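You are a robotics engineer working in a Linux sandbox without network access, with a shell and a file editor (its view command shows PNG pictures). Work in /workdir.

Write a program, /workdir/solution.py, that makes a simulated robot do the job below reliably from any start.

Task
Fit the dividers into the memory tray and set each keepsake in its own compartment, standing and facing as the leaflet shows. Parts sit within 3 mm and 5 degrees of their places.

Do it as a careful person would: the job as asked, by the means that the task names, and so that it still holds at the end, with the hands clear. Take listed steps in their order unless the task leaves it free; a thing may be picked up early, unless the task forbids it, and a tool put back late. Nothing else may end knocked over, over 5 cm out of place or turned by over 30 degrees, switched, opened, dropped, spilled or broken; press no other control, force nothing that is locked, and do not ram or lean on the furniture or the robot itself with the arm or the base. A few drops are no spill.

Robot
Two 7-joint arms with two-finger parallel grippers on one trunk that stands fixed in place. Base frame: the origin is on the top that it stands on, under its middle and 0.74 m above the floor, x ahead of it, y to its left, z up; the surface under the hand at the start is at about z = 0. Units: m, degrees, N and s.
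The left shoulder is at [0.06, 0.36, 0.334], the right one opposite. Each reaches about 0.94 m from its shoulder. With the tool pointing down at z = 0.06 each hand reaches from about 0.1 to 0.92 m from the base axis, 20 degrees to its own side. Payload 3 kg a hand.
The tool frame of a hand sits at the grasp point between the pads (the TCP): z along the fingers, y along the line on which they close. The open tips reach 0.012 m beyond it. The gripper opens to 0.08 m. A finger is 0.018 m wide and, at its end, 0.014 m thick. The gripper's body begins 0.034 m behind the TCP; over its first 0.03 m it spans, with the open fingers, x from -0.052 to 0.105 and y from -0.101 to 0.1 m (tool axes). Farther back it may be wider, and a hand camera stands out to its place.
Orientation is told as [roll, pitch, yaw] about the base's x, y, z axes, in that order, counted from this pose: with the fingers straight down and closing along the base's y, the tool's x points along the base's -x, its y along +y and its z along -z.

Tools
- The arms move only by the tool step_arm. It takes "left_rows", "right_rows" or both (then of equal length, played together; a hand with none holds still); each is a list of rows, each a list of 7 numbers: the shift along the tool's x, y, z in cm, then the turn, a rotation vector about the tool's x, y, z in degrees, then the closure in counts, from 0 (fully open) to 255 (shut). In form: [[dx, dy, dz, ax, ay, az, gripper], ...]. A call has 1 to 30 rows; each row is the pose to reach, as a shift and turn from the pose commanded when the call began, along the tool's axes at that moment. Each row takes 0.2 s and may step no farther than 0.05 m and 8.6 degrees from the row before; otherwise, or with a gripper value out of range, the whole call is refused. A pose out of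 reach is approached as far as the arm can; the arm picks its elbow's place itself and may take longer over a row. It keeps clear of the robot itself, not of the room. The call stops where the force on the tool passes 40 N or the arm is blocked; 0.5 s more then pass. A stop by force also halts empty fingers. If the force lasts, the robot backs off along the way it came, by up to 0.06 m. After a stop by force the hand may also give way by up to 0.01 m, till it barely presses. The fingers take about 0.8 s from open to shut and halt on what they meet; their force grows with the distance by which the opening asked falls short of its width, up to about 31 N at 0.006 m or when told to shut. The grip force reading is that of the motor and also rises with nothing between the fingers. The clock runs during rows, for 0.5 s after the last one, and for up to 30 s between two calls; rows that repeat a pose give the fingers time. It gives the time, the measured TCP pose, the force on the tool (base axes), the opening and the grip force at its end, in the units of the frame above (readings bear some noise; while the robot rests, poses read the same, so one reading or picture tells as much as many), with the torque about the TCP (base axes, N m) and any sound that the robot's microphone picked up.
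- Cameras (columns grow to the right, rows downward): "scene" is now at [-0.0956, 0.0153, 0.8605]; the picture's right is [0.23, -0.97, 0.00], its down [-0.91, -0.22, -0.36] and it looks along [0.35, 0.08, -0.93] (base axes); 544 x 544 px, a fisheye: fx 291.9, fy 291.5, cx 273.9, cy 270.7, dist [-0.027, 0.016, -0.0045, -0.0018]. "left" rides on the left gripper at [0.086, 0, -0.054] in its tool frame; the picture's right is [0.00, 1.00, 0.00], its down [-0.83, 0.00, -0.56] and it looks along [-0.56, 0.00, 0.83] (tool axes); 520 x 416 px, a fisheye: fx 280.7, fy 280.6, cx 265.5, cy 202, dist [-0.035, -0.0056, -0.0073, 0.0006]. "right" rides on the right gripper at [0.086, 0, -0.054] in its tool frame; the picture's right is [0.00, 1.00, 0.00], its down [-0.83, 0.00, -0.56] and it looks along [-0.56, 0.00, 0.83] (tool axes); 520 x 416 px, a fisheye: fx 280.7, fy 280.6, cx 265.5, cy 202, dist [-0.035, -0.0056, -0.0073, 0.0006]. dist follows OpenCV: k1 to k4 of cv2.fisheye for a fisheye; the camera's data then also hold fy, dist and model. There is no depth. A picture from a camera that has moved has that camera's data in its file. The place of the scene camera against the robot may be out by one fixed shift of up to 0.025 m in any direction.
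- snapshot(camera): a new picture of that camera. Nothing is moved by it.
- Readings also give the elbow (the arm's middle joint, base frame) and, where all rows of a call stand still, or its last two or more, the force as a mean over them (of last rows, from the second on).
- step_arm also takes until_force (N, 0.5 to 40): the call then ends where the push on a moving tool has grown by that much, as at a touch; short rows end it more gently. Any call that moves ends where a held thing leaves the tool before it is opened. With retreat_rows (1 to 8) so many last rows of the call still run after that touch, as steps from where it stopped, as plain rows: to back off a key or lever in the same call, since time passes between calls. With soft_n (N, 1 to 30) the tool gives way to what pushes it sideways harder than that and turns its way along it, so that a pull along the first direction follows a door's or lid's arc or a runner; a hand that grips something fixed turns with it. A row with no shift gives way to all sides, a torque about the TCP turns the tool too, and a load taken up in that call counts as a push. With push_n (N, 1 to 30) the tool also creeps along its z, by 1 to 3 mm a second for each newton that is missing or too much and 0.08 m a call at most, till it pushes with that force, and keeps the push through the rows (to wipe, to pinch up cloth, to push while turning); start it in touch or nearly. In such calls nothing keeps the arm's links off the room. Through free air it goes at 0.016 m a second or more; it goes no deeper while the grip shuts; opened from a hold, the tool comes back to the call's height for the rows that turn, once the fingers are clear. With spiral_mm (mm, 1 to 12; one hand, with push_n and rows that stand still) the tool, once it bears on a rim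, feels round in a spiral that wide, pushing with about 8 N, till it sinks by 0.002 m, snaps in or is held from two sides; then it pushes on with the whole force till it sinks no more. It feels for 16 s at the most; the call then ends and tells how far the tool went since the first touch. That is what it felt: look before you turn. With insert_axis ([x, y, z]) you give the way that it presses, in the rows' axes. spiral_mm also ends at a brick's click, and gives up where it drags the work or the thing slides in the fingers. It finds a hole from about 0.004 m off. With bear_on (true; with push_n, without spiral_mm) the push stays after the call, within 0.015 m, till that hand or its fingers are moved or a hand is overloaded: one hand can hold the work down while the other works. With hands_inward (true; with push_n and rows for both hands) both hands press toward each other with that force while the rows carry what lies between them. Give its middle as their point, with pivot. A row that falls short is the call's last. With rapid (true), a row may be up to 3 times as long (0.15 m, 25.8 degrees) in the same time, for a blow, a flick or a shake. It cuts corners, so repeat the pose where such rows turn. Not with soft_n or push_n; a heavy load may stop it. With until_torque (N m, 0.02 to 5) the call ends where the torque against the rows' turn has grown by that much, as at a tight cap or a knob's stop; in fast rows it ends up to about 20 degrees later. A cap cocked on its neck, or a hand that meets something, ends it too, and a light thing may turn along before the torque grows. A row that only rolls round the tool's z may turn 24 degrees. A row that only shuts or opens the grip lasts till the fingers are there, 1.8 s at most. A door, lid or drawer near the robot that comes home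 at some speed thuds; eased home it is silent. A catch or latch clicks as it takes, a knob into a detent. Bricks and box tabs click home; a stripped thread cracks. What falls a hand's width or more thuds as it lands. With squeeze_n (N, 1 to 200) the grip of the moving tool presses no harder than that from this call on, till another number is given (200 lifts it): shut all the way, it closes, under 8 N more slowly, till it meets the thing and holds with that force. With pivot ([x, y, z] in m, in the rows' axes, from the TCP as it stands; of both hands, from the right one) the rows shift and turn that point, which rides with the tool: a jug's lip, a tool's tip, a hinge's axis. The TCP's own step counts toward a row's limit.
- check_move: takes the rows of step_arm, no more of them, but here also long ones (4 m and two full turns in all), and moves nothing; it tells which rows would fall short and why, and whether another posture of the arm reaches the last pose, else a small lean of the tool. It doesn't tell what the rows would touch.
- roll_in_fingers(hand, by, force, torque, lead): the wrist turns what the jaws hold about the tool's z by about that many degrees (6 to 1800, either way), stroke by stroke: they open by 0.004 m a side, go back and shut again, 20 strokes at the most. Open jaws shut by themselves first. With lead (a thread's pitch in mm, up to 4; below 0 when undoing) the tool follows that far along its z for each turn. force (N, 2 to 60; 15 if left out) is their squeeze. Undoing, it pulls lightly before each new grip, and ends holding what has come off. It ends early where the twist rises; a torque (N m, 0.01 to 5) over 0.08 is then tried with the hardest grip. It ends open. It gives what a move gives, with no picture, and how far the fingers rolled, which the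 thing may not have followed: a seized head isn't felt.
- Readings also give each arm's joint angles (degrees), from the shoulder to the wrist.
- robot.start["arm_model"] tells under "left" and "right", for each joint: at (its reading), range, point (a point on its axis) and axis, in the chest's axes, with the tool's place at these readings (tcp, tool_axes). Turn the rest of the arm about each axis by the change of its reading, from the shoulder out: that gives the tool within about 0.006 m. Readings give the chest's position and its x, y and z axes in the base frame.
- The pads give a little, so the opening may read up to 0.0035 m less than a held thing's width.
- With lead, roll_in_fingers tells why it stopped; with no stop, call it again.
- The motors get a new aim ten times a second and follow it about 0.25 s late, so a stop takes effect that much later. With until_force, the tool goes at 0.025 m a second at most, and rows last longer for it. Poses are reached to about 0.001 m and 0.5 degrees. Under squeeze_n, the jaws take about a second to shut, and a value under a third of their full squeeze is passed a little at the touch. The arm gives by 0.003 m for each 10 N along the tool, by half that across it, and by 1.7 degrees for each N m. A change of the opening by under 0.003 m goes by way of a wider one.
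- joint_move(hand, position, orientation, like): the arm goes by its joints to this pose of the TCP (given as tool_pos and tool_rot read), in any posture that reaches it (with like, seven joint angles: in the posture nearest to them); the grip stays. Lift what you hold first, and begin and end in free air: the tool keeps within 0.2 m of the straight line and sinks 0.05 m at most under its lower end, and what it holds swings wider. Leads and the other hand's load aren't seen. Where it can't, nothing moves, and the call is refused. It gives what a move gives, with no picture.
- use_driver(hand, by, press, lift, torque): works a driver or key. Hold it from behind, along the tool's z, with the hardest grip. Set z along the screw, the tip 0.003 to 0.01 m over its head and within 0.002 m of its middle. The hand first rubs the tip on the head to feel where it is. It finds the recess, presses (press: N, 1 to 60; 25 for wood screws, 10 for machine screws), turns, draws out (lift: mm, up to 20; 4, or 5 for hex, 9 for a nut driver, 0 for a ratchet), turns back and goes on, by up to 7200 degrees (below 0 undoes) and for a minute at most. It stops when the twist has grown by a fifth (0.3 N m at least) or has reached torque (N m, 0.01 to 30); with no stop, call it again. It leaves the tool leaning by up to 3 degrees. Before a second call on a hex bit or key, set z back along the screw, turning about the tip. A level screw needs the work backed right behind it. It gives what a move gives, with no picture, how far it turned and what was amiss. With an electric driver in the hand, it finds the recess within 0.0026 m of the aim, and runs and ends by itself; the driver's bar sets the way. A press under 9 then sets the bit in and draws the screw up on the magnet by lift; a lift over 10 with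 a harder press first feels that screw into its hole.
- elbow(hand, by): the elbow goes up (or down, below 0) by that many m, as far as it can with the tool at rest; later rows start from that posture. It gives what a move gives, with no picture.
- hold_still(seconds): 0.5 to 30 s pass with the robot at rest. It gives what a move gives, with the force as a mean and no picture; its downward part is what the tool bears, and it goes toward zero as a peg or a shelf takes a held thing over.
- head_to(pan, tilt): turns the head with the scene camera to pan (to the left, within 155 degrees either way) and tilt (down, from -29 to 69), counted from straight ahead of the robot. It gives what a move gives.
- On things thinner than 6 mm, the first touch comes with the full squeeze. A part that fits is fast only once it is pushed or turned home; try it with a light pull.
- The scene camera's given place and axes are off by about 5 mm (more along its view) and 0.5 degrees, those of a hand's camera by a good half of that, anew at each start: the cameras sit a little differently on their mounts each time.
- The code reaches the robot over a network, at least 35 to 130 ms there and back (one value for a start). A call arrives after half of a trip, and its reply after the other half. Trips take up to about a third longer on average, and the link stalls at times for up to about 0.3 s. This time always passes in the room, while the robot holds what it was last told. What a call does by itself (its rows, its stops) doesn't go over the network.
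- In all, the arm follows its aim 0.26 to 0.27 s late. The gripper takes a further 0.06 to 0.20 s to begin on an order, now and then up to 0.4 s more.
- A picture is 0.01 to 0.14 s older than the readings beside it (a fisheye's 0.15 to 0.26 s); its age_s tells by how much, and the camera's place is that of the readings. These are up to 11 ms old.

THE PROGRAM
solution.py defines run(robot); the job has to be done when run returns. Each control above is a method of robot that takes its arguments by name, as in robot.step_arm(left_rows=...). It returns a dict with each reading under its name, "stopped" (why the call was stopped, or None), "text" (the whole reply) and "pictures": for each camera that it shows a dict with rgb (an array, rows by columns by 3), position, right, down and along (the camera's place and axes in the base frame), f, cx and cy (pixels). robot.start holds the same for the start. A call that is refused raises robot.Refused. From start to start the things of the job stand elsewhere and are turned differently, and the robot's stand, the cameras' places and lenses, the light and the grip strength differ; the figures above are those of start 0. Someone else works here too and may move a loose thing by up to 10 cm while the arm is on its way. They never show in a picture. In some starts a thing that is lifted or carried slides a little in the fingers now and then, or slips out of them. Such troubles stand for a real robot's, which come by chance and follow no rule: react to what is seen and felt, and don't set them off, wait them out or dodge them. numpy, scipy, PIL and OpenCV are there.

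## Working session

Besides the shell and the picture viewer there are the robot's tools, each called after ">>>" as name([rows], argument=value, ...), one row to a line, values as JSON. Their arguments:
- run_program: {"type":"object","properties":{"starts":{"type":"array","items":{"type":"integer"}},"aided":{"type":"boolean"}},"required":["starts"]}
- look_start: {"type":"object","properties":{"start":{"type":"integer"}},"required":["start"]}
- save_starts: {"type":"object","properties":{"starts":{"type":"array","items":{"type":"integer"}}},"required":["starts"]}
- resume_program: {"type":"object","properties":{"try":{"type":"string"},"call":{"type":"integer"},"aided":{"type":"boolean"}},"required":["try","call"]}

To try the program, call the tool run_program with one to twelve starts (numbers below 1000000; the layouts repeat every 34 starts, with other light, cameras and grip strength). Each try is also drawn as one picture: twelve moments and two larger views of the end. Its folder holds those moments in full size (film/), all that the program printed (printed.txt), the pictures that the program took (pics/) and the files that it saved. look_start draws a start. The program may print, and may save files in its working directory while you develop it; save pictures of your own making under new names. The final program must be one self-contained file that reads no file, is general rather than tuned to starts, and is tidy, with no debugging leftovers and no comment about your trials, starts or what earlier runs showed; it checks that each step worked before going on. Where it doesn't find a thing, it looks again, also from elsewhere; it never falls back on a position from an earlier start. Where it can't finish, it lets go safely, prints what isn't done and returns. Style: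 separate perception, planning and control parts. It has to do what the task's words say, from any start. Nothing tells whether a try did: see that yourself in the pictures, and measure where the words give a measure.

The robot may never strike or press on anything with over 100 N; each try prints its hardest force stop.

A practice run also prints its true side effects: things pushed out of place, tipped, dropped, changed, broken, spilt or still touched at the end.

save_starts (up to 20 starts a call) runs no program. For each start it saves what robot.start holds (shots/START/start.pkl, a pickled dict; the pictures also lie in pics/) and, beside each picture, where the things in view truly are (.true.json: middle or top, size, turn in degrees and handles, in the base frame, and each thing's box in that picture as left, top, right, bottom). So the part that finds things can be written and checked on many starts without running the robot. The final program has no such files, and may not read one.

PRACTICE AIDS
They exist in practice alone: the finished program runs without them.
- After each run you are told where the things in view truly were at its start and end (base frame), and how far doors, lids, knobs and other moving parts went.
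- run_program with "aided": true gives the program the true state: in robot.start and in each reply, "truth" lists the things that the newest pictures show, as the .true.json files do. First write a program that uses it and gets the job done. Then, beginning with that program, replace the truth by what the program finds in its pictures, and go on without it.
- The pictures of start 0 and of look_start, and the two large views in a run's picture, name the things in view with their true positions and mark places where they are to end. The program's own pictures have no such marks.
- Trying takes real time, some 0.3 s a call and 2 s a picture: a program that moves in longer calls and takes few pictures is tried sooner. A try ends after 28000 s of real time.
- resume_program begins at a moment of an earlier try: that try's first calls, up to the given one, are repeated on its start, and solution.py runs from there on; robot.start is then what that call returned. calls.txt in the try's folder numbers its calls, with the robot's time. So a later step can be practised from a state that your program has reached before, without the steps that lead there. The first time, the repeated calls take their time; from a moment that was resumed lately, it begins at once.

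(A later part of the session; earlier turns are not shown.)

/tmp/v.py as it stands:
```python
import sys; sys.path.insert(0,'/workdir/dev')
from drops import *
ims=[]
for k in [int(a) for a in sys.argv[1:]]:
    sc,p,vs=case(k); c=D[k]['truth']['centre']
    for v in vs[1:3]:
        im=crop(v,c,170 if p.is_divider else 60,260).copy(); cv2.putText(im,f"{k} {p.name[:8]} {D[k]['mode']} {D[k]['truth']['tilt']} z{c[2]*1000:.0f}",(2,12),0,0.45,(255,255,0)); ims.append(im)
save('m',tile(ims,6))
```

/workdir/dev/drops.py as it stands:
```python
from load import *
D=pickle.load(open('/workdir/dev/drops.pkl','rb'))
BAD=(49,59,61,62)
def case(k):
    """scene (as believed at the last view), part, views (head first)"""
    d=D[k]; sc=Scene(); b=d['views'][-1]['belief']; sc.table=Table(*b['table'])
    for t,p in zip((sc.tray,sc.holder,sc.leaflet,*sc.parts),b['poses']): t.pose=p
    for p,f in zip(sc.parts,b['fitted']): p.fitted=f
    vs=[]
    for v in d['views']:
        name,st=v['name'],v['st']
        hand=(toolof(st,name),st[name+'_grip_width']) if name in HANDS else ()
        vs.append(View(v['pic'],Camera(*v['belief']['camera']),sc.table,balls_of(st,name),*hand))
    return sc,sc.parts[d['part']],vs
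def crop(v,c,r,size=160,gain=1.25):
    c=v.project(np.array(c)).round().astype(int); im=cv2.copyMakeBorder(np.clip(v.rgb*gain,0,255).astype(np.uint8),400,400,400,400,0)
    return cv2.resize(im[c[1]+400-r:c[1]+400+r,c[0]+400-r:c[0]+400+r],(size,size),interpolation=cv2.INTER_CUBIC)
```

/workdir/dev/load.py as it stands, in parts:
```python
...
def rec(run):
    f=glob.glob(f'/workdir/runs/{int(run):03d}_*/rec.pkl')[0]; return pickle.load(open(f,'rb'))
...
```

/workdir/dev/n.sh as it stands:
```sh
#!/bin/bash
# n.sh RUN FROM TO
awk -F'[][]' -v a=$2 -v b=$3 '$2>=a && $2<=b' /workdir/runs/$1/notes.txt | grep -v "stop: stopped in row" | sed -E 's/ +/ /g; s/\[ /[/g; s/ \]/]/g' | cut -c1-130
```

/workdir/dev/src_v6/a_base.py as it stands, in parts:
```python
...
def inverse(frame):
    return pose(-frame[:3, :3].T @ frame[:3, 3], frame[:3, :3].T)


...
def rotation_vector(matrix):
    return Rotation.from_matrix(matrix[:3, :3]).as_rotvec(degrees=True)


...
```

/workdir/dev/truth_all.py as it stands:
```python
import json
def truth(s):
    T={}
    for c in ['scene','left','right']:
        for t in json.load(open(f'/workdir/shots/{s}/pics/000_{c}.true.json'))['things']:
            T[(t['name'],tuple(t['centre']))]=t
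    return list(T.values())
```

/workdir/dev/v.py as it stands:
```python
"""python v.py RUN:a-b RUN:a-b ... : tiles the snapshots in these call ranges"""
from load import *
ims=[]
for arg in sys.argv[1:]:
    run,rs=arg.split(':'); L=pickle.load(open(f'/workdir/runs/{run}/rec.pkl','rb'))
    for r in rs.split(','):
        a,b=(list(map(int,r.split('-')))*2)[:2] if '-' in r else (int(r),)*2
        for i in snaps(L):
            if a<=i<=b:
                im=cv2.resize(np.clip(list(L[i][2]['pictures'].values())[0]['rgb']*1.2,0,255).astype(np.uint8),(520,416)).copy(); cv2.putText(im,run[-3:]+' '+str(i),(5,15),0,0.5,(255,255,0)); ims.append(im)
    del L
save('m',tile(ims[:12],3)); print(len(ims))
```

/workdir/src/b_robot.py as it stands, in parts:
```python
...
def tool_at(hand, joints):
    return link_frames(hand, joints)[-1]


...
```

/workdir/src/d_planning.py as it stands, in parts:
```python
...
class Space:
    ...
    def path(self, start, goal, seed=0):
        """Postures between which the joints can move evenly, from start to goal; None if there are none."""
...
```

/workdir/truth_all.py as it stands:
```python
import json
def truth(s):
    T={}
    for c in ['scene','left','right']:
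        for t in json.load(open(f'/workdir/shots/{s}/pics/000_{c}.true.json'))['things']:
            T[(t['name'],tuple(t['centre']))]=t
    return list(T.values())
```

```bash
cd /workdir && export OMP_NUM_THREADS=1 OPENBLAS_NUM_THREADS=1 && cat > dev/t_jm.py <<'E'
exec(open('/workdir/dev/load.py').read())
D=[]
for d in sorted(sum((glob.glob(f'/workdir/runs/{p}*') for p in sys.argv[1:]),[])):
    if not os.path.exists(d+'/rec.pkl'): continue
    L=pickle.load(open(d+'/rec.pkl','rb')); st={}
    for i,(n,k,r) in enumerate(L):
        if n=='joint_move':
            h=k['hand']; D.append((os.path.basename(d),i,h,np.array(st[h+'_joint angles']),np.array(k['like']),r if isinstance(r,str) else None,None if isinstance(r,str) else np.array(r[h+'_joint angles'])))
        if isinstance(r,dict): st.update({a:b for a,b in r.items() if 'joint' in a})
    del L
pickle.dump(D,open('/tmp/jm.pkl','wb'))
E
python dev/t_jm.py 027 028 029; cat > /tmp/f.py <<'E'
exec(open('/workdir/dev/load.py').read())
D=pickle.load(open('/tmp/jm.pkl','rb'))
from collections import Counter
print(len(D),Counter(d[5] for d in D))
def sv(h,q):
    T=tool_at(h,np.vstack([q,q+np.eye(7)*0.1]))
    J=np.array([np.r_[(t-T[0])[:3,3],0.3*np.radians(rotation_vector(t@inverse(T[0])))] for t in T[1:]])/np.radians(0.1)
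    return np.linalg.svd(J,compute_uv=False)[5]
rows=[]
for run,i,h,a,b,ref,got in D:
    if ref or max(abs(a[4]),abs(b[4]))>85:
        Q=np.linspace(a,b,12); s=[sv(h,q) for q in Q]
        rows.append((bool(ref),min(s),s[-1],abs(b[4]-a[4]),np.sign(a[5]*b[5]),a,b,got))
for r in rows:
    if r[0]: print('REF',np.round(r[1:4],3),r[5][3:6].round(),r[6][3:6].round())
ok=[r for r in rows if not r[0]]
print(len(ok))
for r in sorted(ok,key=lambda r:r[1])[:14]: print('ok ',np.round(r[1:4],3),r[5][3:6].round(),r[6][3:6].round(),(r[7]-r[6]).round())
E
python /tmp/f.py
```

```text
4350 Counter({None: 4321, 'refused: it found no way there; nothing moved': 29})
REF [ 0.016  0.021 49.921] [148.  44. -13.] [148.  94. -21.]
REF [ 0.005  0.005 50.821] [ 153. -151.  -23.] [ 154. -101.   -9.]
REF [ 0.004  0.005 42.512] [164.  62.   8.] [154. 105. -10.]
REF [ 0.002  0.019 38.373] [138.  68.  -8.] [142. 106. -18.]
REF [ 0.002  0.002 56.93 ] [155.  31.   5.] [151.  88. -12.]
REF [ 0.004  0.065 63.559] [152.  81. -11.] [147. 145. -28.]
REF [ 0.006  0.021 47.769] [149. -33.   7.] [146. -81. -21.]
REF [ 0.013  0.015 48.44 ] [ 148. -145.  -26.] [136. -97.  -5.]
REF [ 0.021  0.041 40.873] [ 128. -122.  -11.] [122. -81.   5.]
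REF [ 0.005  0.065 56.21 ] [ 108. -112.  -22.] [109. -56.   8.]
REF [ 0.006  0.071 48.591] [ 88. -94. -21.] [ 99. -45.   9.]
REF [ 0.131  0.131 13.175] [111.   2.  39.] [107. -11.  39.]
REF [ 0.007  0.007 39.73 ] [108. -62.  18.] [ 122. -102.  -11.]
REF [ 0.016  0.063 56.846] [139.  87.   3.] [148. 144. -27.]
REF [ 0.004  0.063 43.246] [154. 101.  -2.] [148. 144. -27.]
REF [ 0.015  0.022 50.744] [148.  46. -13.] [147.  96. -21.]
REF [ 0.005  0.037 51.146] [ 154. -102.   -9.] [155. -51.   6.]
REF [ 0.002  0.018 41.129] [141.  61.  -8.] [144. 102. -18.]
REF [ 0.004  0.004 43.258] [163.  62.   9.] [154. 105. -10.]
REF [ 0.003  0.068 51.017] [156.  98.  -9.] [144. 149. -28.]
REF [ 0.007  0.011 53.521] [152.  37.  -4.] [149.  91. -16.]
REF [ 0.002  0.067 56.242] [150.  88. -12.] [146. 144. -29.]
REF [ 0.012  0.067 47.885] [125.  94.  -7.] [102.  47.  10.]
REF [ 0.01   0.011 48.125] [ 148. -146.  -26.] [140. -98.  -6.]
REF [ 0.015  0.064 62.65 ] [ 136. -112.  -10.] [132. -49.  14.]
REF [ 0.006  0.045 30.208] [ 107. -100.  -15.] [111. -70.   5.]
REF [ 0.004  0.015 52.274] [146.  45.   1.] [139.  97. -18.]
REF [ 0.06   0.06  13.336] [71. -1. 39.] [ 56. -15.  52.]
REF [0.135 0.136 0.4  ] [110.  -0.  86.] [ 90.   0. 140.]
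76
ok  [ 0.001  0.026 49.821] [153. -97. -13.] [160. -47.   2.] [-3.  0.  2. -0. -4.  0.  3.]
ok  [ 0.001  0.016 31.748] [ 138. -107.  -17.] [129. -75.  -5.] [-3. -1.  3.  0.  2.  1. -2.]
ok  [ 0.003  0.068 45.124] [155. 102.  -9.] [145. 147. -29.] [-0.  0.  0. -0. -0. -0.  0.]
ok  [ 0.004  0.005 49.147] [158.  54.   3.] [155. 103. -10.] [-1. -0.  1.  1. -3.  0.  3.]
ok  [ 0.004  0.048 53.671] [155. 101. -10.] [152. 154. -24.] [-3.  1.  4.  0. -3. -1.  4.]
ok  [ 0.006  0.006 51.223] [ 153. -153.  -23.] [ 154. -102.   -8.] [ 1.  0. -1. -0.  0. -0.  0.]
ok  [ 0.006  0.032 26.925] [125. -94.  -9.] [ 135. -121.  -19.] [ 1.  0. -1.  0.  1. -0. -1.]
ok  [ 0.006  0.006 47.61 ] [ 148. -142.  -28.] [154. -94. -13.] [-1.  0.  1. -1. -2. -0.  2.]
ok  [ 0.008  0.008 48.909] [140.  46.  11.] [143.  95.  -8.] [ 3. -0. -3. -1.  3.  1. -2.]
ok  [ 0.008  0.008 46.492] [148. 140. -27.] [125.  93.  -8.] [ 4. -2. -4.  0.  1.  2.  0.]
ok  [ 0.008  0.063 54.069] [149. 108.  -7.] [138.  54.  17.] [-0. -0.  1.  0. -1. -0.  1.]
ok  [ 0.009  0.045 52.604] [ 156. -105.    4.] [ 152. -157.  -23.] [ 2.  0. -2.  0.  1.  0. -1.]
ok  [ 0.009  0.045 50.92 ] [ 156. -104.    3.] [ 153. -155.  -23.] [ 2.  0. -2.  0.  1. -0. -1.]
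ok  [ 0.009  0.065 45.064] [143.  97.  -7.] [147. 142. -27.] [-2.  1.  3.  1. -3. -0.  3.]
```

```bash
cd /workdir && export OMP_NUM_THREADS=1 OPENBLAS_NUM_THREADS=1 && cat > /tmp/f.py <<'E'
exec(open('/workdir/dev/load.py').read())
def sv(h,q):
    T=tool_at(h,np.vstack([q,q+np.eye(7)*0.1]))
    J=np.array([np.r_[(t-T[0])[:3,3],0.3*np.radians(rotation_vector(t@inverse(T[0])))] for t in T[1:]])/np.radians(0.1)
    return np.linalg.svd(J,compute_uv=False)[5]
for q4 in (100,150):
    print(q4,list(range(30,160,15)))
    for q6 in range(-30,41,10):
        print('%4d'%q6,*['%3d'%(1000*sv('right',np.array([0,15,45,q4,q5,q6,0.]))) for q5 in range(30,160,15)])
E
python /tmp/f.py; dev/n.sh 029_start142 205 262 | grep -v stop: | cut -c1-120; echo; dev/n.sh 029_start143 30 46 | cut -c1-120; echo;  dev/n.sh 029_start150 392 432 | cut -c1-120
```

```text
100 [30, 45, 60, 75, 90, 105, 120, 135, 150]
 -30  45  40  35  33  34  40  48  57  62
 -20  32  26  19  14  13  19  28  37  44
 -10  29  24  18  12   7   9  17  25  32
   0  39  36  33  30  28  28  29  32  36
  10  54  53  51  50  49  49  49  50  52
  20  70  69  68  68  69  69  70  71  72
  30  83  83  84  85  86  88  90  92  94
  40  93  94  96  98 101 104 107 111 115
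150 [30, 45, 60, 75, 90, 105, 120, 135, 150]
 -30  56  50  43  39  40  44  52  60  66
 -20  44  36  27  20  19  24  33  42  50
 -10  39  31  21  11   1  10  20  29  37
   0  44  39  33  27  23  22  25  30  35
  10  59  56  51  47  44  42  42  44  47
  20  75  74  72  68  65  63  62  63  64
  30  92  92  91  89  86  84  82  82  83
  40 104 107 109 109 106 104 101 100 101
[206] tray [274.2 200.6] -105.26 0.8
[210] level [9.8 7.5 23.6 9.8 6.9 23.2] [-0.5 -0.4 0.9] [0.02 -0. -0.01]
[215] gauge [4.4 6.1 20.3 2.9 6.6 44.1] [0.5 -0.4 0.3] [-0.03 -0.05 0.]
[216] tray [273.8 201.] -105.25 0.73
[216] offset -0.4
[219] over [2.8 -0.6 27.3 2.3 -0.1 39.9] [0. -0.9 -0.3] [0.01 -0.03 0.01]
[220] end0 0 [3.1 -0.7 22.6 2.8 -0.5 33.6] [2. 0.4 2.5] [0.01 0.27 -0.04]
[221] end0 2 [3.1 -0.9 21.5 2.8 -0.7 32.7] [3.9 0.4 1.6] [0.02 0.27 -0.04]
[222] end0 3.5 [2.9 -0.7 19.4 2.5 -0. 31.] [3.2 -0.4 2.5] [0.02 0.2 0.03]
[225] tray [274. 200.7] -105.23 0.8
[229] level [11.4 5.8 23.9 11.4 5.9 24.6] [-0.1 -0.8 0.5] [0.04 -0.05 0.01]
[233] nogauge [-5.5 6.7 20.6 -6.9 7. 43.7] [0.1 -0.3 0.3] [-0.01 -0.01 0.03]
[233] short divider: it doesn't find the tray's wall
[237] tray [273.8 200.8] -105.23 0.8
[241] level [10.4 6.4 23.1 10.4 6.6 24.] [0.1 -0.2 0.7] [-0.03 -0.01 -0.03]
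[245] nogauge [-6. 7.4 21. -7.3 7.7 43.5] [0.2 -0. 0.2] [0.01 0.02 0.]
[245] short divider: it doesn't find the tray's wall
[262] see short divider [380. 0.2 0.] 90.36 c4.6 v1.00 e0.95
[262] short divider right 1.7 True 4 [-8. 0. 23.] 0 0 0

[34] see long divider [400.2 519.6 6.] 112.75 c2.9 v0.93 e0.77
[34] long divider left 6.2 True 4 [0. 0. 23.] 0 0 0
[37] see long divider [400.1 519.8 6.] 112.71 c3.0 v0.91 e0.99
[40] see long divider [399.6 520.1 6.] -67.32 c2.9 v0.85 e0.97
[44] width 0.0174 0.004
[45] long divider: the fingers didn't get round it

[392] tray [396.4 120.5] -169.59 0.85
[392] error lighthouse [1.2 -0.3 0.] [0. 0. -0.] 0.83 0.83
[392] boat left 6.1 False 29 [-4. -4. 19.] 35 35 0
[395] see boat [106.3 17.4 0.] -91.7 c3.3 v1.00 e0.79
[398] see boat [105.9 18. 0.] -90.68 c3.3 v1.00 e0.76
[401] gripped 0.0284 0.0293 [-0.1 0.2 0.3]
[416] boat left 1.8 True 12 [0. 0. 28.] 0 0 0
[419] see boat [221.1 -160.5 -1.3] 135.94 c4.2 v1.00 e0.85
[422] see boat [221.7 -160.7 -1.3] 136.64 c4.2 v1.00 e0.79
[425] gripped 0.0112 0.012 [0.2 -0.7 -1.5]
[426] ref [0.2 0.5 0.] 2.7
[431] tray [396.6 120.5] -169.5 0.84
[431] held [0.8 -0.2 -0.7] [-0. 0. -0.1] 0.78 0.62
```

```bash
cd /workdir && dev/n.sh 029_start139 728 830 | grep -v stop: | cut -c1-120; cd dev; python v.py 029_start139:750-770 029_start142:218-234 029_start150:405-430
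```

```text
[729] see pail [341.9 -175.9 0.] 3.58 c3.5 v1.00 e0.87
[732] see pail [342.1 -176.1 0.] 5.2 c4.0 v1.00 e0.84
[735] gripped 0.0311 0.033 [0.7 -0.4 -1.3]
[736] ref [-0.7 0. -0.] 3.3
[741] tray [399.4 54.] -101.73 0.88
[741] held [-0. 0.1 -0.1] [0. -0. 0.] 0.75 0.8 0.79 0.8
[744] tray [399.8 53.6] -101.76 0.83
[744] held [-0.4 0.2 0.1] [0. 2.2 -0.4] 0.78 0.85
[747] tray [399.6 53.6] -101.74 0.84
[747] held [-0.4 0.2 -0.1] [0. 2.2 -0.4] 0.89 0.9
[749] down 0.0095 [0.1 0.1 10.8]
[753] tray [399.7 54.2] -101.75 0.86
[753] error pail [7.3 7.2 0.] [0. 0. -0.] 0.51 0.51
[756] tray [399.4 53.1] -101.65 0.79
[756] error pail [5.4 6.2 0.] [0. 0. -0.] 0.62 0.69
[756] pail nudge left 1.3
[759] tray [399.4 53.9] -101.68 0.89
[759] error pail [4.7 8.5 0.] [0. 0. -0.] 0.43 0.43
[760] tray [399.4 53.9] -101.67 0.89
[760] error pail [5.1 8.8 0.] [0. 0. -0.] 0.42 0.42
[763] tray [399.4 53.8] -101.65 0.91
[763] error pail [8.2 5.3 0.] [0. 0. -0.] 0.53 0.53
[766] tray [399.4 53.7] -101.71 0.86
[766] error pail [7.5 6.8 0.] [0. 0. -0.] 0.43 0.43
[769] tray [399.7 53.7] -101.66 0.89
[769] error pail [5.6 6.8 0.] [0. 0. -0.] 0.49 0.49
[769] pail: it can't be made out in its place
[773] suspects [(341, 24, 3.4)]
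[785] locate pail [338.9 26.1 30.3] -143 tilt 44 c2.9 v1.00 e0.88 4
[785] pail right 8.3 False 33 [-1. -7. 32.] 0 44 0
[788] see pail [331.5 31.5 20.3] -132.1 c2.8 v0.99 e0.88
[791] see pail [329.1 30.5 20.3] -124.2 c2.2 v0.99 e0.78
[795] width 0.0482 0.03255478767460393
[796] pail: the fingers didn't get round it
[797] pail right 8.0 False 33 [-1. -7. 32.] 0 35 9
[800] see pail [322.9 41.5 20.3] -121.89 c2.0 v1.00 e0.38
[800] pail: it isn't where it was
[803] suspects [(342, 34, 4.6)]
[812] locate pail [336.3 32.5 24.] 39 tilt 0 c4.1 v1.00 e0.89 4
[812] pail nudge right 0.8
[815] tray [399.5 53.5] -101.8 0.89
[815] error pail [2.9 4.2 0.] [0. 0. -0.] 0.72 0.72
[823] tray [399.6 53.5] -101.8 0.9
[823] error pail [-0.1 0.5 0.] [0. 0. -0.] 0.79 0.79
[827] tray [400. 53.9] -101.8 0.82
[827] error beach photo [1.7 -0.2 0.] [0. 0. 0.] 0.94 0.94
[830] tray [399.8 53.5] -101.76 0.87
[830] error star [1. -0.7 0.] [0. 0. -0.1] 0.77 0.77
11
```

View /workdir/pics/m.png

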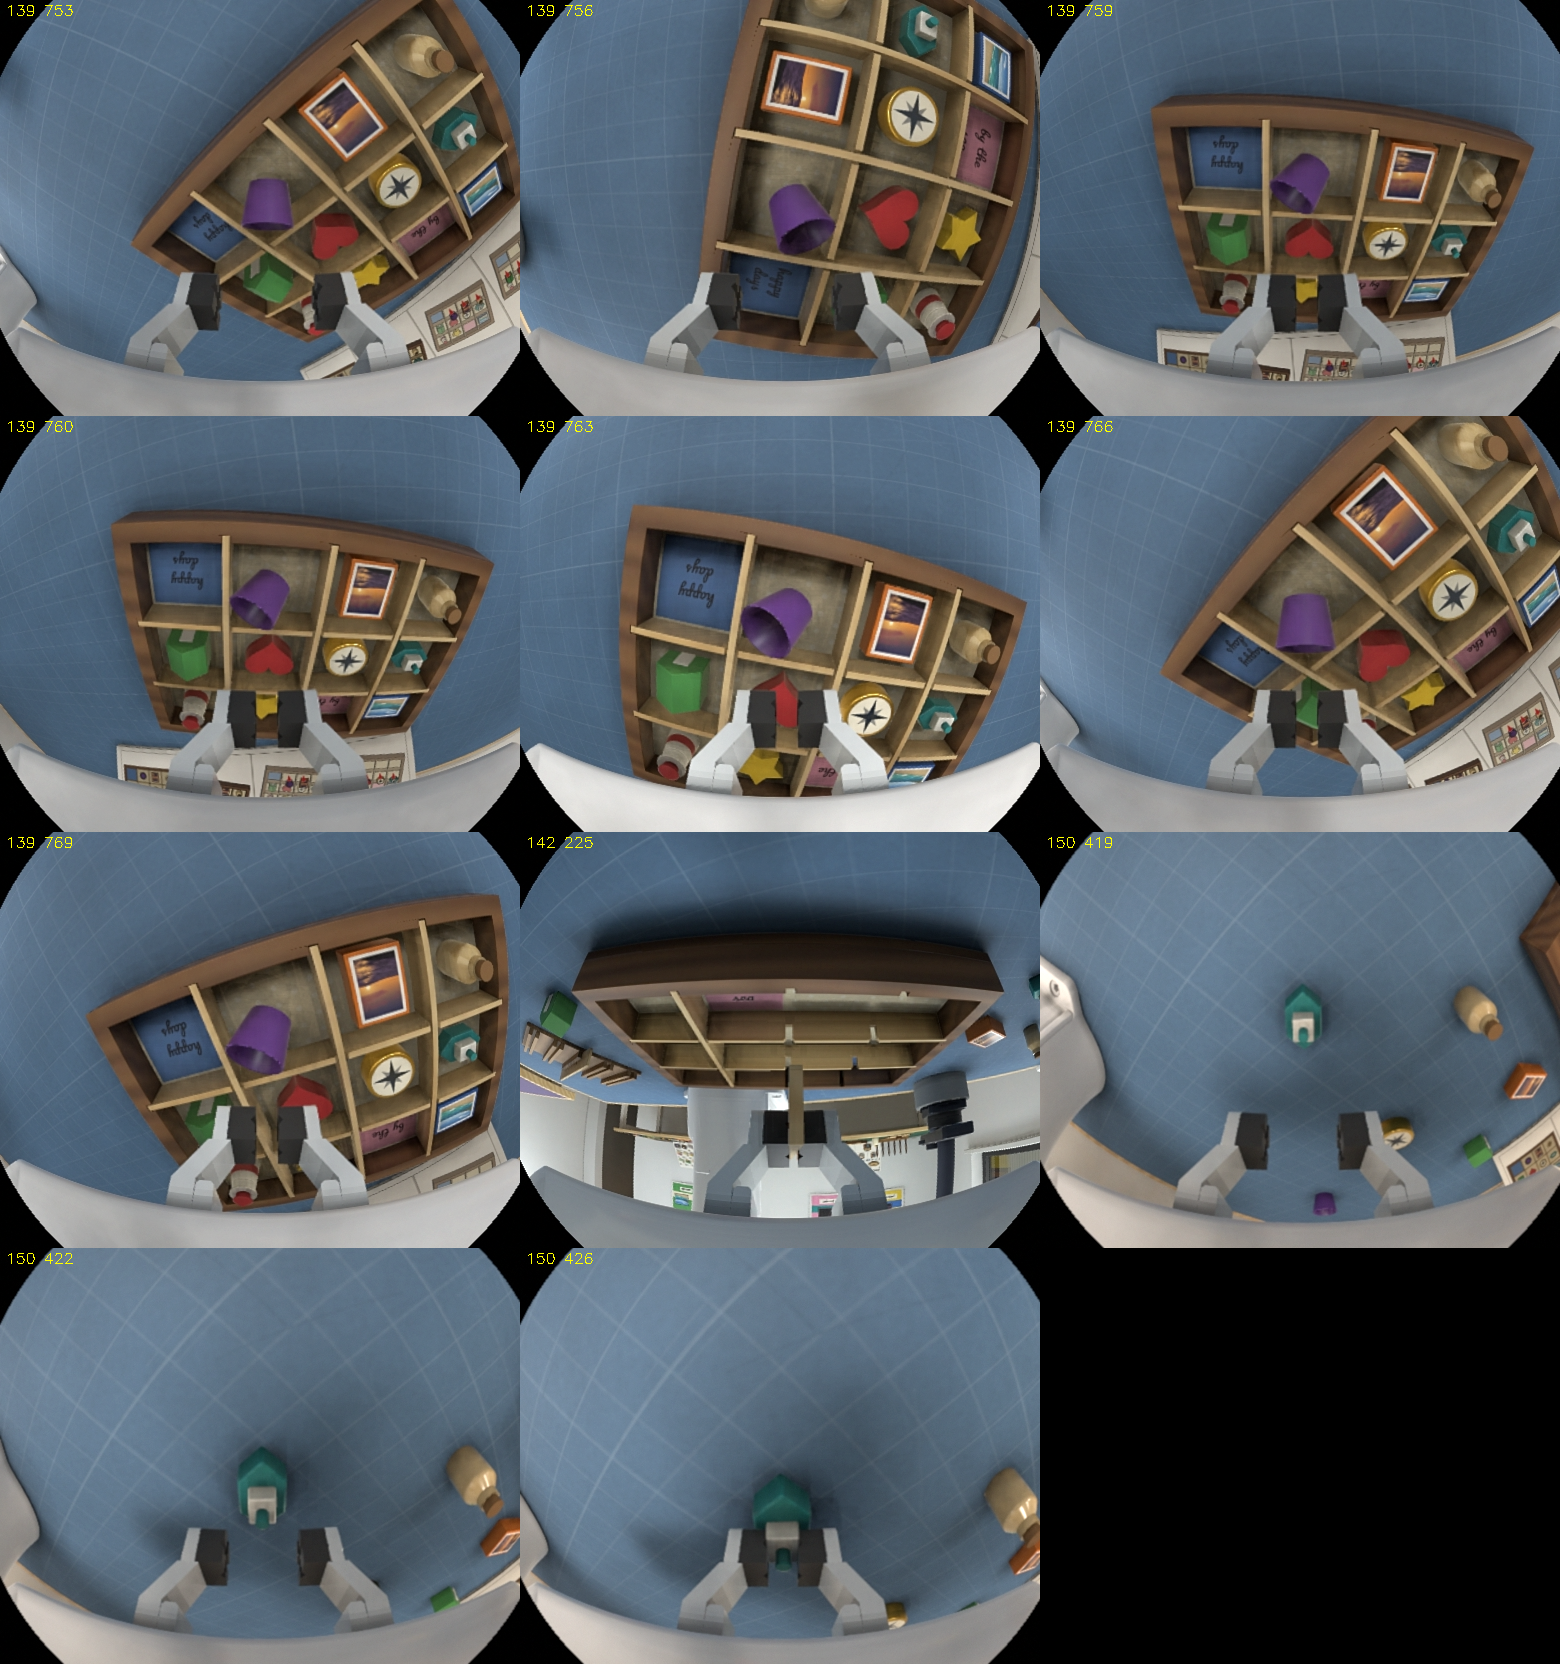

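```bash
cd /workdir; wc -l src/*.py; cat src/a_base.py src/b_robot.py
```

```text
   197 src/a_base.py
   208 src/b_kit.py
   122 src/b_robot.py
   737 src/c_perception.py
   499 src/d_planning.py
   271 src/e_control.py
   610 src/f_task.py
  2644 total
"""Fits the dividers into the memory tray and sets each keepsake in its compartment.

Parts of this file:
  geometry    poses and solids
  the kit     shapes of the things, and where the leaflet wants them
  perception  cameras, finding things, fitting their shapes to pictures
  planning    arm postures, clearance, paths, choice of hand and grip
  control     guarded motions of the robot
  the job     the steps in the leaflet's order, each checked before the next

Lengths are in metres (in millimetres where shapes are written down), angles in degrees,
poses are 4 x 4 matrices in the base frame.
"""
from dataclasses import dataclass, field, replace
from functools import cached_property
from itertools import chain, product

import cv2
import numpy as np
from scipy import ndimage
from scipy.optimize import least_squares, linear_sum_assignment
from scipy.sparse.csgraph import dijkstra
from scipy.spatial import ConvexHull
from scipy.spatial.transform import Rotation

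MM = 1e-3
HANDS = ("left", "right")


# ======================================================================================
# Geometry
# ======================================================================================

def turn(axis, degrees):
    """Rotation matrices about "x", "y" or "z", one for each angle."""
    k = "xyz".index(axis)
    i, j = (k + 1) % 3, (k + 2) % 3
    angle = np.radians(degrees)
    matrix = np.zeros(np.shape(angle) + (3, 3))
    matrix[..., k, k] = 1
    matrix[..., i, i] = matrix[..., j, j] = np.cos(angle)
    matrix[..., j, i] = np.sin(angle)
    matrix[..., i, j] = -np.sin(angle)
    return matrix


def pose(position=(0, 0, 0), rotation=None):
    matrix = np.eye(4)
    matrix[:3, 3] = position
    if rotation is not None:
        matrix[:3, :3] = rotation
    return matrix


def flat_pose(x, y, yaw=0.0, z=0.0):
    return pose((x, y, z), turn("z", yaw))


def twist(vector):
    """The pose of a shift (m) and a rotation vector (rad)."""
    return pose(vector[:3], Rotation.from_rotvec(vector[3:]).as_matrix())


def inverse(frame):
    return pose(-frame[:3, :3].T @ frame[:3, 3], frame[:3, :3].T)


def apply(frame, points):
    return np.asarray(points) @ frame[:3, :3].T + frame[:3, 3]


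def raised(frame, height):
    return pose((0, 0, height)) @ frame


def yaw_of(frame):
    return np.degrees(np.arctan2(frame[1, 0], frame[0, 0]))


def tilt_of(frame):
    return np.degrees(np.arccos(np.clip(frame[2, 2], -1, 1)))


def rotation_vector(matrix):
    return Rotation.from_matrix(matrix[:3, :3]).as_rotvec(degrees=True)


def difference(a, b):
    """Distance and angle between two poses."""
    return np.linalg.norm(a[:3, 3] - b[:3, 3]), np.linalg.norm(rotation_vector(inverse(a) @ b))


def wrap(angle, period=360.0):
    return (angle + period / 2) % period - period / 2


def unit(vector):
    return vector / (np.linalg.norm(vector, axis=-1, keepdims=True) + 1e-12)


def box(x, y, z):
    """Corners of a box from its ranges along the three axes."""
    return np.array(list(product(x, y, z)), float)


def prism(outline, bottom, top):
    return np.array([(x, y, z) for x, y in outline for z in (bottom, top)], float)


def circle(radius, centre=(0, 0), sides=24):
    angles = np.linspace(0, 2 * np.pi, sides, endpoint=False)
    return np.column_stack([np.cos(angles), np.sin(angles)]) * radius + centre


def lathe(*rings, sides=24):
    """Corners of a round body from (radius, height) pairs."""
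    return np.array([(x, y, z) for radius, z in rings for x, y in circle(radius, sides=sides)])


class Solid:
    """A union of convex pieces, each given as (paint, corners in mm)."""

    def __init__(self, *pieces, spacing=1.5):
        planes, paints, starts, points, tangents = [], [], [], [], []
        for paint, corners in pieces:
            hull = ConvexHull(corners * MM)
            _, first, face_of = np.unique(hull.equations.round(6), axis=0,
                                          return_index=True, return_inverse=True)
            starts.append(len(planes))
            planes.extend(hull.equations[first])
            paints.extend([PAINT_NAMES.index(paint)] * len(first))
            for facet, k in product(range(len(hull.simplices)), range(3)):
                if face_of[facet] < face_of[hull.neighbors[facet, k]]:
                    a, b = hull.points[np.delete(hull.simplices[facet], k)]
                    count = int(round(np.linalg.norm(b - a) / (spacing * MM)))
                    points.extend(a + (b - a) * (i + 0.5) / count for i in range(count))
                    tangents.extend([unit(b - a)] * count)
        self.planes, self.paints, self.starts = np.array(planes), np.array(paints), np.array(starts)
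        self.piece_of = np.searchsorted(self.starts, np.arange(len(planes)), side="right") - 1
        _, distinct = np.unique((np.array(points) / (0.4 * MM)).round(), axis=0, return_index=True)
        self.edge_points = np.array(points)[distinct]
        self.edge_tangents = np.array(tangents)[distinct]
        corners = np.vstack([corners for _, corners in pieces]) * MM
        self.corners = corners[ConvexHull(corners).vertices]
        self.low, self.high = corners.min(0), corners.max(0)
        self.centre = (self.low + self.high) / 2
        self.radius = np.linalg.norm(corners - self.centre, axis=1).max()
        self.grain = min(self.radius / 18, (self.high - self.low).min() / 2.5)   # a step that resolves its shape
        self.reach = np.linalg.norm(corners, axis=1).max()
        self.is_long = self.radius > 0.08

    def cast(self, origin, rays):
        """Distance to the first face that each ray meets (inf for none), and that face."""
        depth, face = np.full(len(rays), np.inf), np.zeros(len(rays), int)
        offset = self.centre - origin
        near = np.flatnonzero(offset @ offset - (rays @ offset) ** 2 < self.radius ** 2)
        if len(near):
            slope = rays[near] @ self.planes[:, :3].T
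            slope[np.abs(slope) < 1e-9] = 1e-9
            reach = -(self.planes[:, :3] @ origin + self.planes[:, 3]) / slope
            entries = np.where(slope < 0, reach, -np.inf)
            enter = np.maximum.reduceat(entries, self.starts, axis=1)
            leave = np.minimum.reduceat(np.where(slope > 0, reach, np.inf), self.starts, axis=1)
            enter[(enter > leave) | (enter < 0)] = np.inf
            piece = enter.argmin(axis=1)
            depth[near] = enter.min(axis=1)
            face[near] = np.where(self.piece_of == piece[:, None], entries, -np.inf).argmax(axis=1)
        return depth, face

    @cached_property
    def surface(self):
        """Points strewn thickly over the surface, and the face of each."""
        random, points, faces = np.random.default_rng(0), [], []
        while len(points) < 4000:
            origin = self.centre + 10 * self.radius * unit(random.normal(size=3))
            rays = unit(random.uniform(self.low, self.high, (40, 3)) - origin)
            depth, face = self.cast(origin, rays)
            hit = np.isfinite(depth)
            points.extend(origin + rays[hit] * depth[hit, None])
            faces.extend(face[hit])
        return np.array(points), np.array(faces)

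    @cached_property
    def skin(self):
        """A few of the surface's points, spread evenly, and the face of each."""
        (points, faces), chosen, gaps = self.surface, [0], np.inf
        for _ in range(299):
            gaps = np.minimum(gaps, np.linalg.norm(points - points[chosen[-1]], axis=1))
            chosen.append(gaps.argmax())
        return points[chosen], faces[chosen]

    def distance(self, points):
        """About how far the points are from the solid; below 0 inside."""
        heights = points @ self.planes[:, :3].T + self.planes[:, 3]
        return np.maximum.reduceat(heights, self.starts, axis=-1).min(axis=-1)




# ======================================================================================
# The robot's body
# ======================================================================================

SHOULDER = np.array([0.06, -0.36, 0.334])   # of the right arm; the left one is its mirror image
UPPER_ARM, FOREARM, WRIST_TO_TCP = np.array([[0.0825, 0, 0.316], [-0.0825, 0, 0.384], [-0.088, 0, 0.207]])
MIRROR = {"left": np.diag([1.0, -1, 1, 1]), "right": np.eye(4)}
JOINT_LOW = np.array([-164, -99, -164, 6, -164, -33, -209])
JOINT_HIGH = np.array([164, 99, 164, 174, 164, 179, 119])
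PARKED = np.array([0.0, -30, 0, 90, 0, 120, 0])
TURNED_IN = np.array([80.0, -50, 0, 90, 0, 140, 0])   # the shoulder's narrow side is then toward the other arm
DOWN = pose(rotation=np.diag([-1.0, 1, -1]))   # the tool's axes at roll, pitch and yaw 0
TIP = 0.012                                    # the fingertips' reach beyond the TCP
FULL_OPENING = 0.08
PAD_WIDTH = 18                                 # mm

STAND = Solid(("hidden", lathe((51, 0), (51, 43))), ("hidden", box((-46, 33), (-30, 30), (43, 93))),
              ("hidden", box((-105, 73), (-26, 26), (93, 111))),
              ("hidden", np.vstack([prism(circle(20, (0, 0), 8), 111, 112), prism(circle(28, (-150, 0), 8), 780, 781)])),
              *(("hidden", prism([(x, side * 360 + s * y) for x, y in ((-95, 55), (-40, 95), (90, 95), (135, 40))
                                  for s in (-1, 1)], 0, 25)) for side in (-1, 1)),
              *(("hidden", prism(circle(68, (60, side * 360), 12), 25, 140)) for side in (-1, 1)), spacing=6)
FINGERS = {side: Solid(("hidden", box((-9, 9), (0, 14 * side), (-10, 12))),
                       ("hidden", np.vstack([box((-9, 9), (5 * side, 14 * side), (-10,)),
                                             box((-11, 11), (13 * side, 26 * side), (-26, -34))])))
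           for side in (-1, 1)}
PALM = Solid(("hidden", box((-24, 24), (-101, 101), (-34, -95))),
             ("hidden", box((-53, -24), (-24, 24), (-45, -85))),
             *(("hidden", np.array([(x, y, z) for x, z in outline for y in (-half, half)], float))
               for half, outline in ((15, [(93, -49), (108, -69), (88, -85), (71, -65)]),
                                     (8, [(24, -90), (24, -104), (80, -70), (85, -80)]))), spacing=4)

# Balls that cover each link, from the foot to the hand: x, y, z and radius in the link's frame, mm.
LINK_BALLS = [np.array(balls) * MM for balls in (
    [(0, 0, -300, 75), (-75, 0, -290, 95), (0, 0, -240, 68), (0, 0, -175, 62), (0, 0, -110, 64)],
    [(0, -55, 0, 66), (0, 55, 0, 66)],
    [(0, 0, 100, 64), (0, 0, 175, 60), (20, 0, 250, 62), (82, -50, 316, 62), (82, 50, 316, 62)],
    [(-65, 0, 70, 62), (-82, 0, 150, 58)],
    [(0, 0, -170, 62), (0, -65, -90, 45), (0, 65, -90, 45), (0, -65, 0, 58), (0, 65, 0, 58)],
    [(-10, 0, 0, 58), (-88, 0, -30, 55), (-88, 0, 30, 50)],
    [(0, 0, -130, 48), (0, -65, -130, 30), (0, 65, -130, 30), (45, 0, -85, 20), (85, 0, -62, 30),
     (-33, 0, -66, 27), *((0, y, -62, 30) for y in (-78, -39, 0, 39, 78)), (0, -30, -18, 20), (0, 30, -18, 20)])]
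BALL_LINK = np.concatenate([[link] * len(balls) for link, balls in enumerate(LINK_BALLS)])
BALL_RADIUS = np.vstack(LINK_BALLS)[:, 3]
WRIST_LINK = 4
GRIPPER_BALLS = 10   # the last so many cover what PALM and FINGERS describe more closely

# The robot keeps these balls round the gripper at least so far from the axis of either arm's column.
ENVELOPE = np.array([(x, side * y, z, radius) for side in (-1, 1) for x, y, z, radius in (
    (0, 82, -46, 26), (0, 86, -95, 22), (-35, 10, -82, 23), (-40, 13, -48, 17), (106, 11, -67, 7),
    (13, 39, 7, 9), (-13, 39, 7, 9))]) * MM
COLUMN_RADIUS = 0.1


def link_frames(hand, joints):
    """The frames of the links that carry balls, the tool last, for one posture or many."""
    q = np.moveaxis(np.asarray(joints, float), -1, 0)
    upper = turn("z", q[0]) @ turn("y", q[1]) @ turn("z", q[2])
    fore = upper @ turn("y", q[3])
    rolled = fore @ turn("z", q[4])
    bent = rolled @ turn("y", q[5])
    elbow = SHOULDER + upper @ UPPER_ARM
    wrist = elbow + fore @ FOREARM
    links = [(np.eye(3), SHOULDER), (turn("z", q[0]), SHOULDER), (upper, SHOULDER), (fore, elbow),
             (rolled, wrist), (bent, wrist), (bent @ turn("z", q[6]), wrist + bent @ WRIST_TO_TCP)]
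    frames = np.tile(np.eye(4), (len(links), *q.shape[1:], 1, 1))
    for frame, (axes, origin) in zip(frames, links):
        frame[..., :3, :3], frame[..., :3, 3] = axes, origin
    return MIRROR[hand] @ frames @ MIRROR[hand]


def tool_at(hand, joints):
    return link_frames(hand, joints)[-1]


def carried(frames, points):
    """The points, given in each of the frames, in the base frame."""
    return points @ np.swapaxes(frames[..., :3, :3], -1, -2) + frames[..., None, :3, 3]


def ball_centres(frames):
    return np.concatenate([carried(frame, balls[:, :3]) for frame, balls in zip(frames, LINK_BALLS)], axis=-2)


def body_balls(joints, looking=None):
    """Centres and radii of balls that cover both arms, but for the hand that is looking."""
    return np.vstack([np.column_stack([ball_centres(link_frames(hand, joints[hand])), BALL_RADIUS + 0.012])
                      [(BALL_LINK < 5) | (hand != looking)] for hand in HANDS])


def column_gap(tools):
    """How much nearer to the arms' columns the robot will let the gripper come, for one pose or many."""
    x, y, z = np.moveaxis(carried(tools, ENVELOPE[:, :3]), -1, 0)
    offsets = x - SHOULDER[0], np.abs(y) + SHOULDER[1], np.maximum(z - SHOULDER[2] + COLUMN_RADIUS, 0)
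    return (np.linalg.norm(offsets, axis=0) - ENVELOPE[:, 3]).min(axis=-1) - COLUMN_RADIUS


def postures(hand, tool, margin=4.0):
    """Joint angles that put the tool at this pose, sampled over the last joint."""
    tool = MIRROR[hand] @ tool @ MIRROR[hand]
    q7, branch = np.array(list(product(np.arange(JOINT_LOW[6], JOINT_HIGH[6], 2.0), (-1, 1)))).T
    bent = tool[:3, :3] @ turn("z", -q7)
    wrist = tool[:3, 3] - SHOULDER - bent @ WRIST_TO_TCP
    upper, fore = np.linalg.norm([UPPER_ARM, FOREARM], axis=1)
    straight = np.arctan2(UPPER_ARM[0], UPPER_ARM[2]) - np.arctan2(FOREARM[0], FOREARM[2])
    with np.errstate(invalid="ignore"):
        q4 = np.degrees(straight + np.arccos(((wrist ** 2).sum(axis=1) - upper ** 2 - fore ** 2)
                                             / (2 * upper * fore)))
        from_fore = turn("y", -q4) @ UPPER_ARM + FOREARM
        from_bent = np.einsum("nji,nj->ni", bent, wrist)
        spread = np.arccos(from_fore[:, 2] / np.hypot(from_bent[:, 0], from_bent[:, 2]))
    q6 = wrap(np.degrees(branch * spread - np.arctan2(from_bent[:, 0], from_bent[:, 2])) - 90) + 90
    unrolled = np.einsum("nij,nj->ni", turn("y", q6), from_bent)
    q5 = wrap(np.degrees(np.arctan2(0, from_fore[:, 0]) - np.arctan2(unrolled[:, 1], unrolled[:, 0])))
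    arm = bent @ turn("y", -q6) @ turn("z", -q5) @ turn("y", -q4)
    q1, q3 = np.degrees(np.arctan2([arm[:, 1, 2], arm[:, 2, 1]], [arm[:, 0, 2], -arm[:, 2, 0]]))
    q2 = np.degrees(np.arccos(np.clip(arm[:, 2, 2], -1, 1)))
    joints = np.vstack([np.column_stack([*shoulder, q4, q5, q6, q7])
                        for shoulder in ((q1, q2, q3), (wrap(q1 + 180), -q2, wrap(q3 + 180)))])
    return joints[np.all((joints > JOINT_LOW + margin) & (joints < JOINT_HIGH - margin), axis=1)]
```

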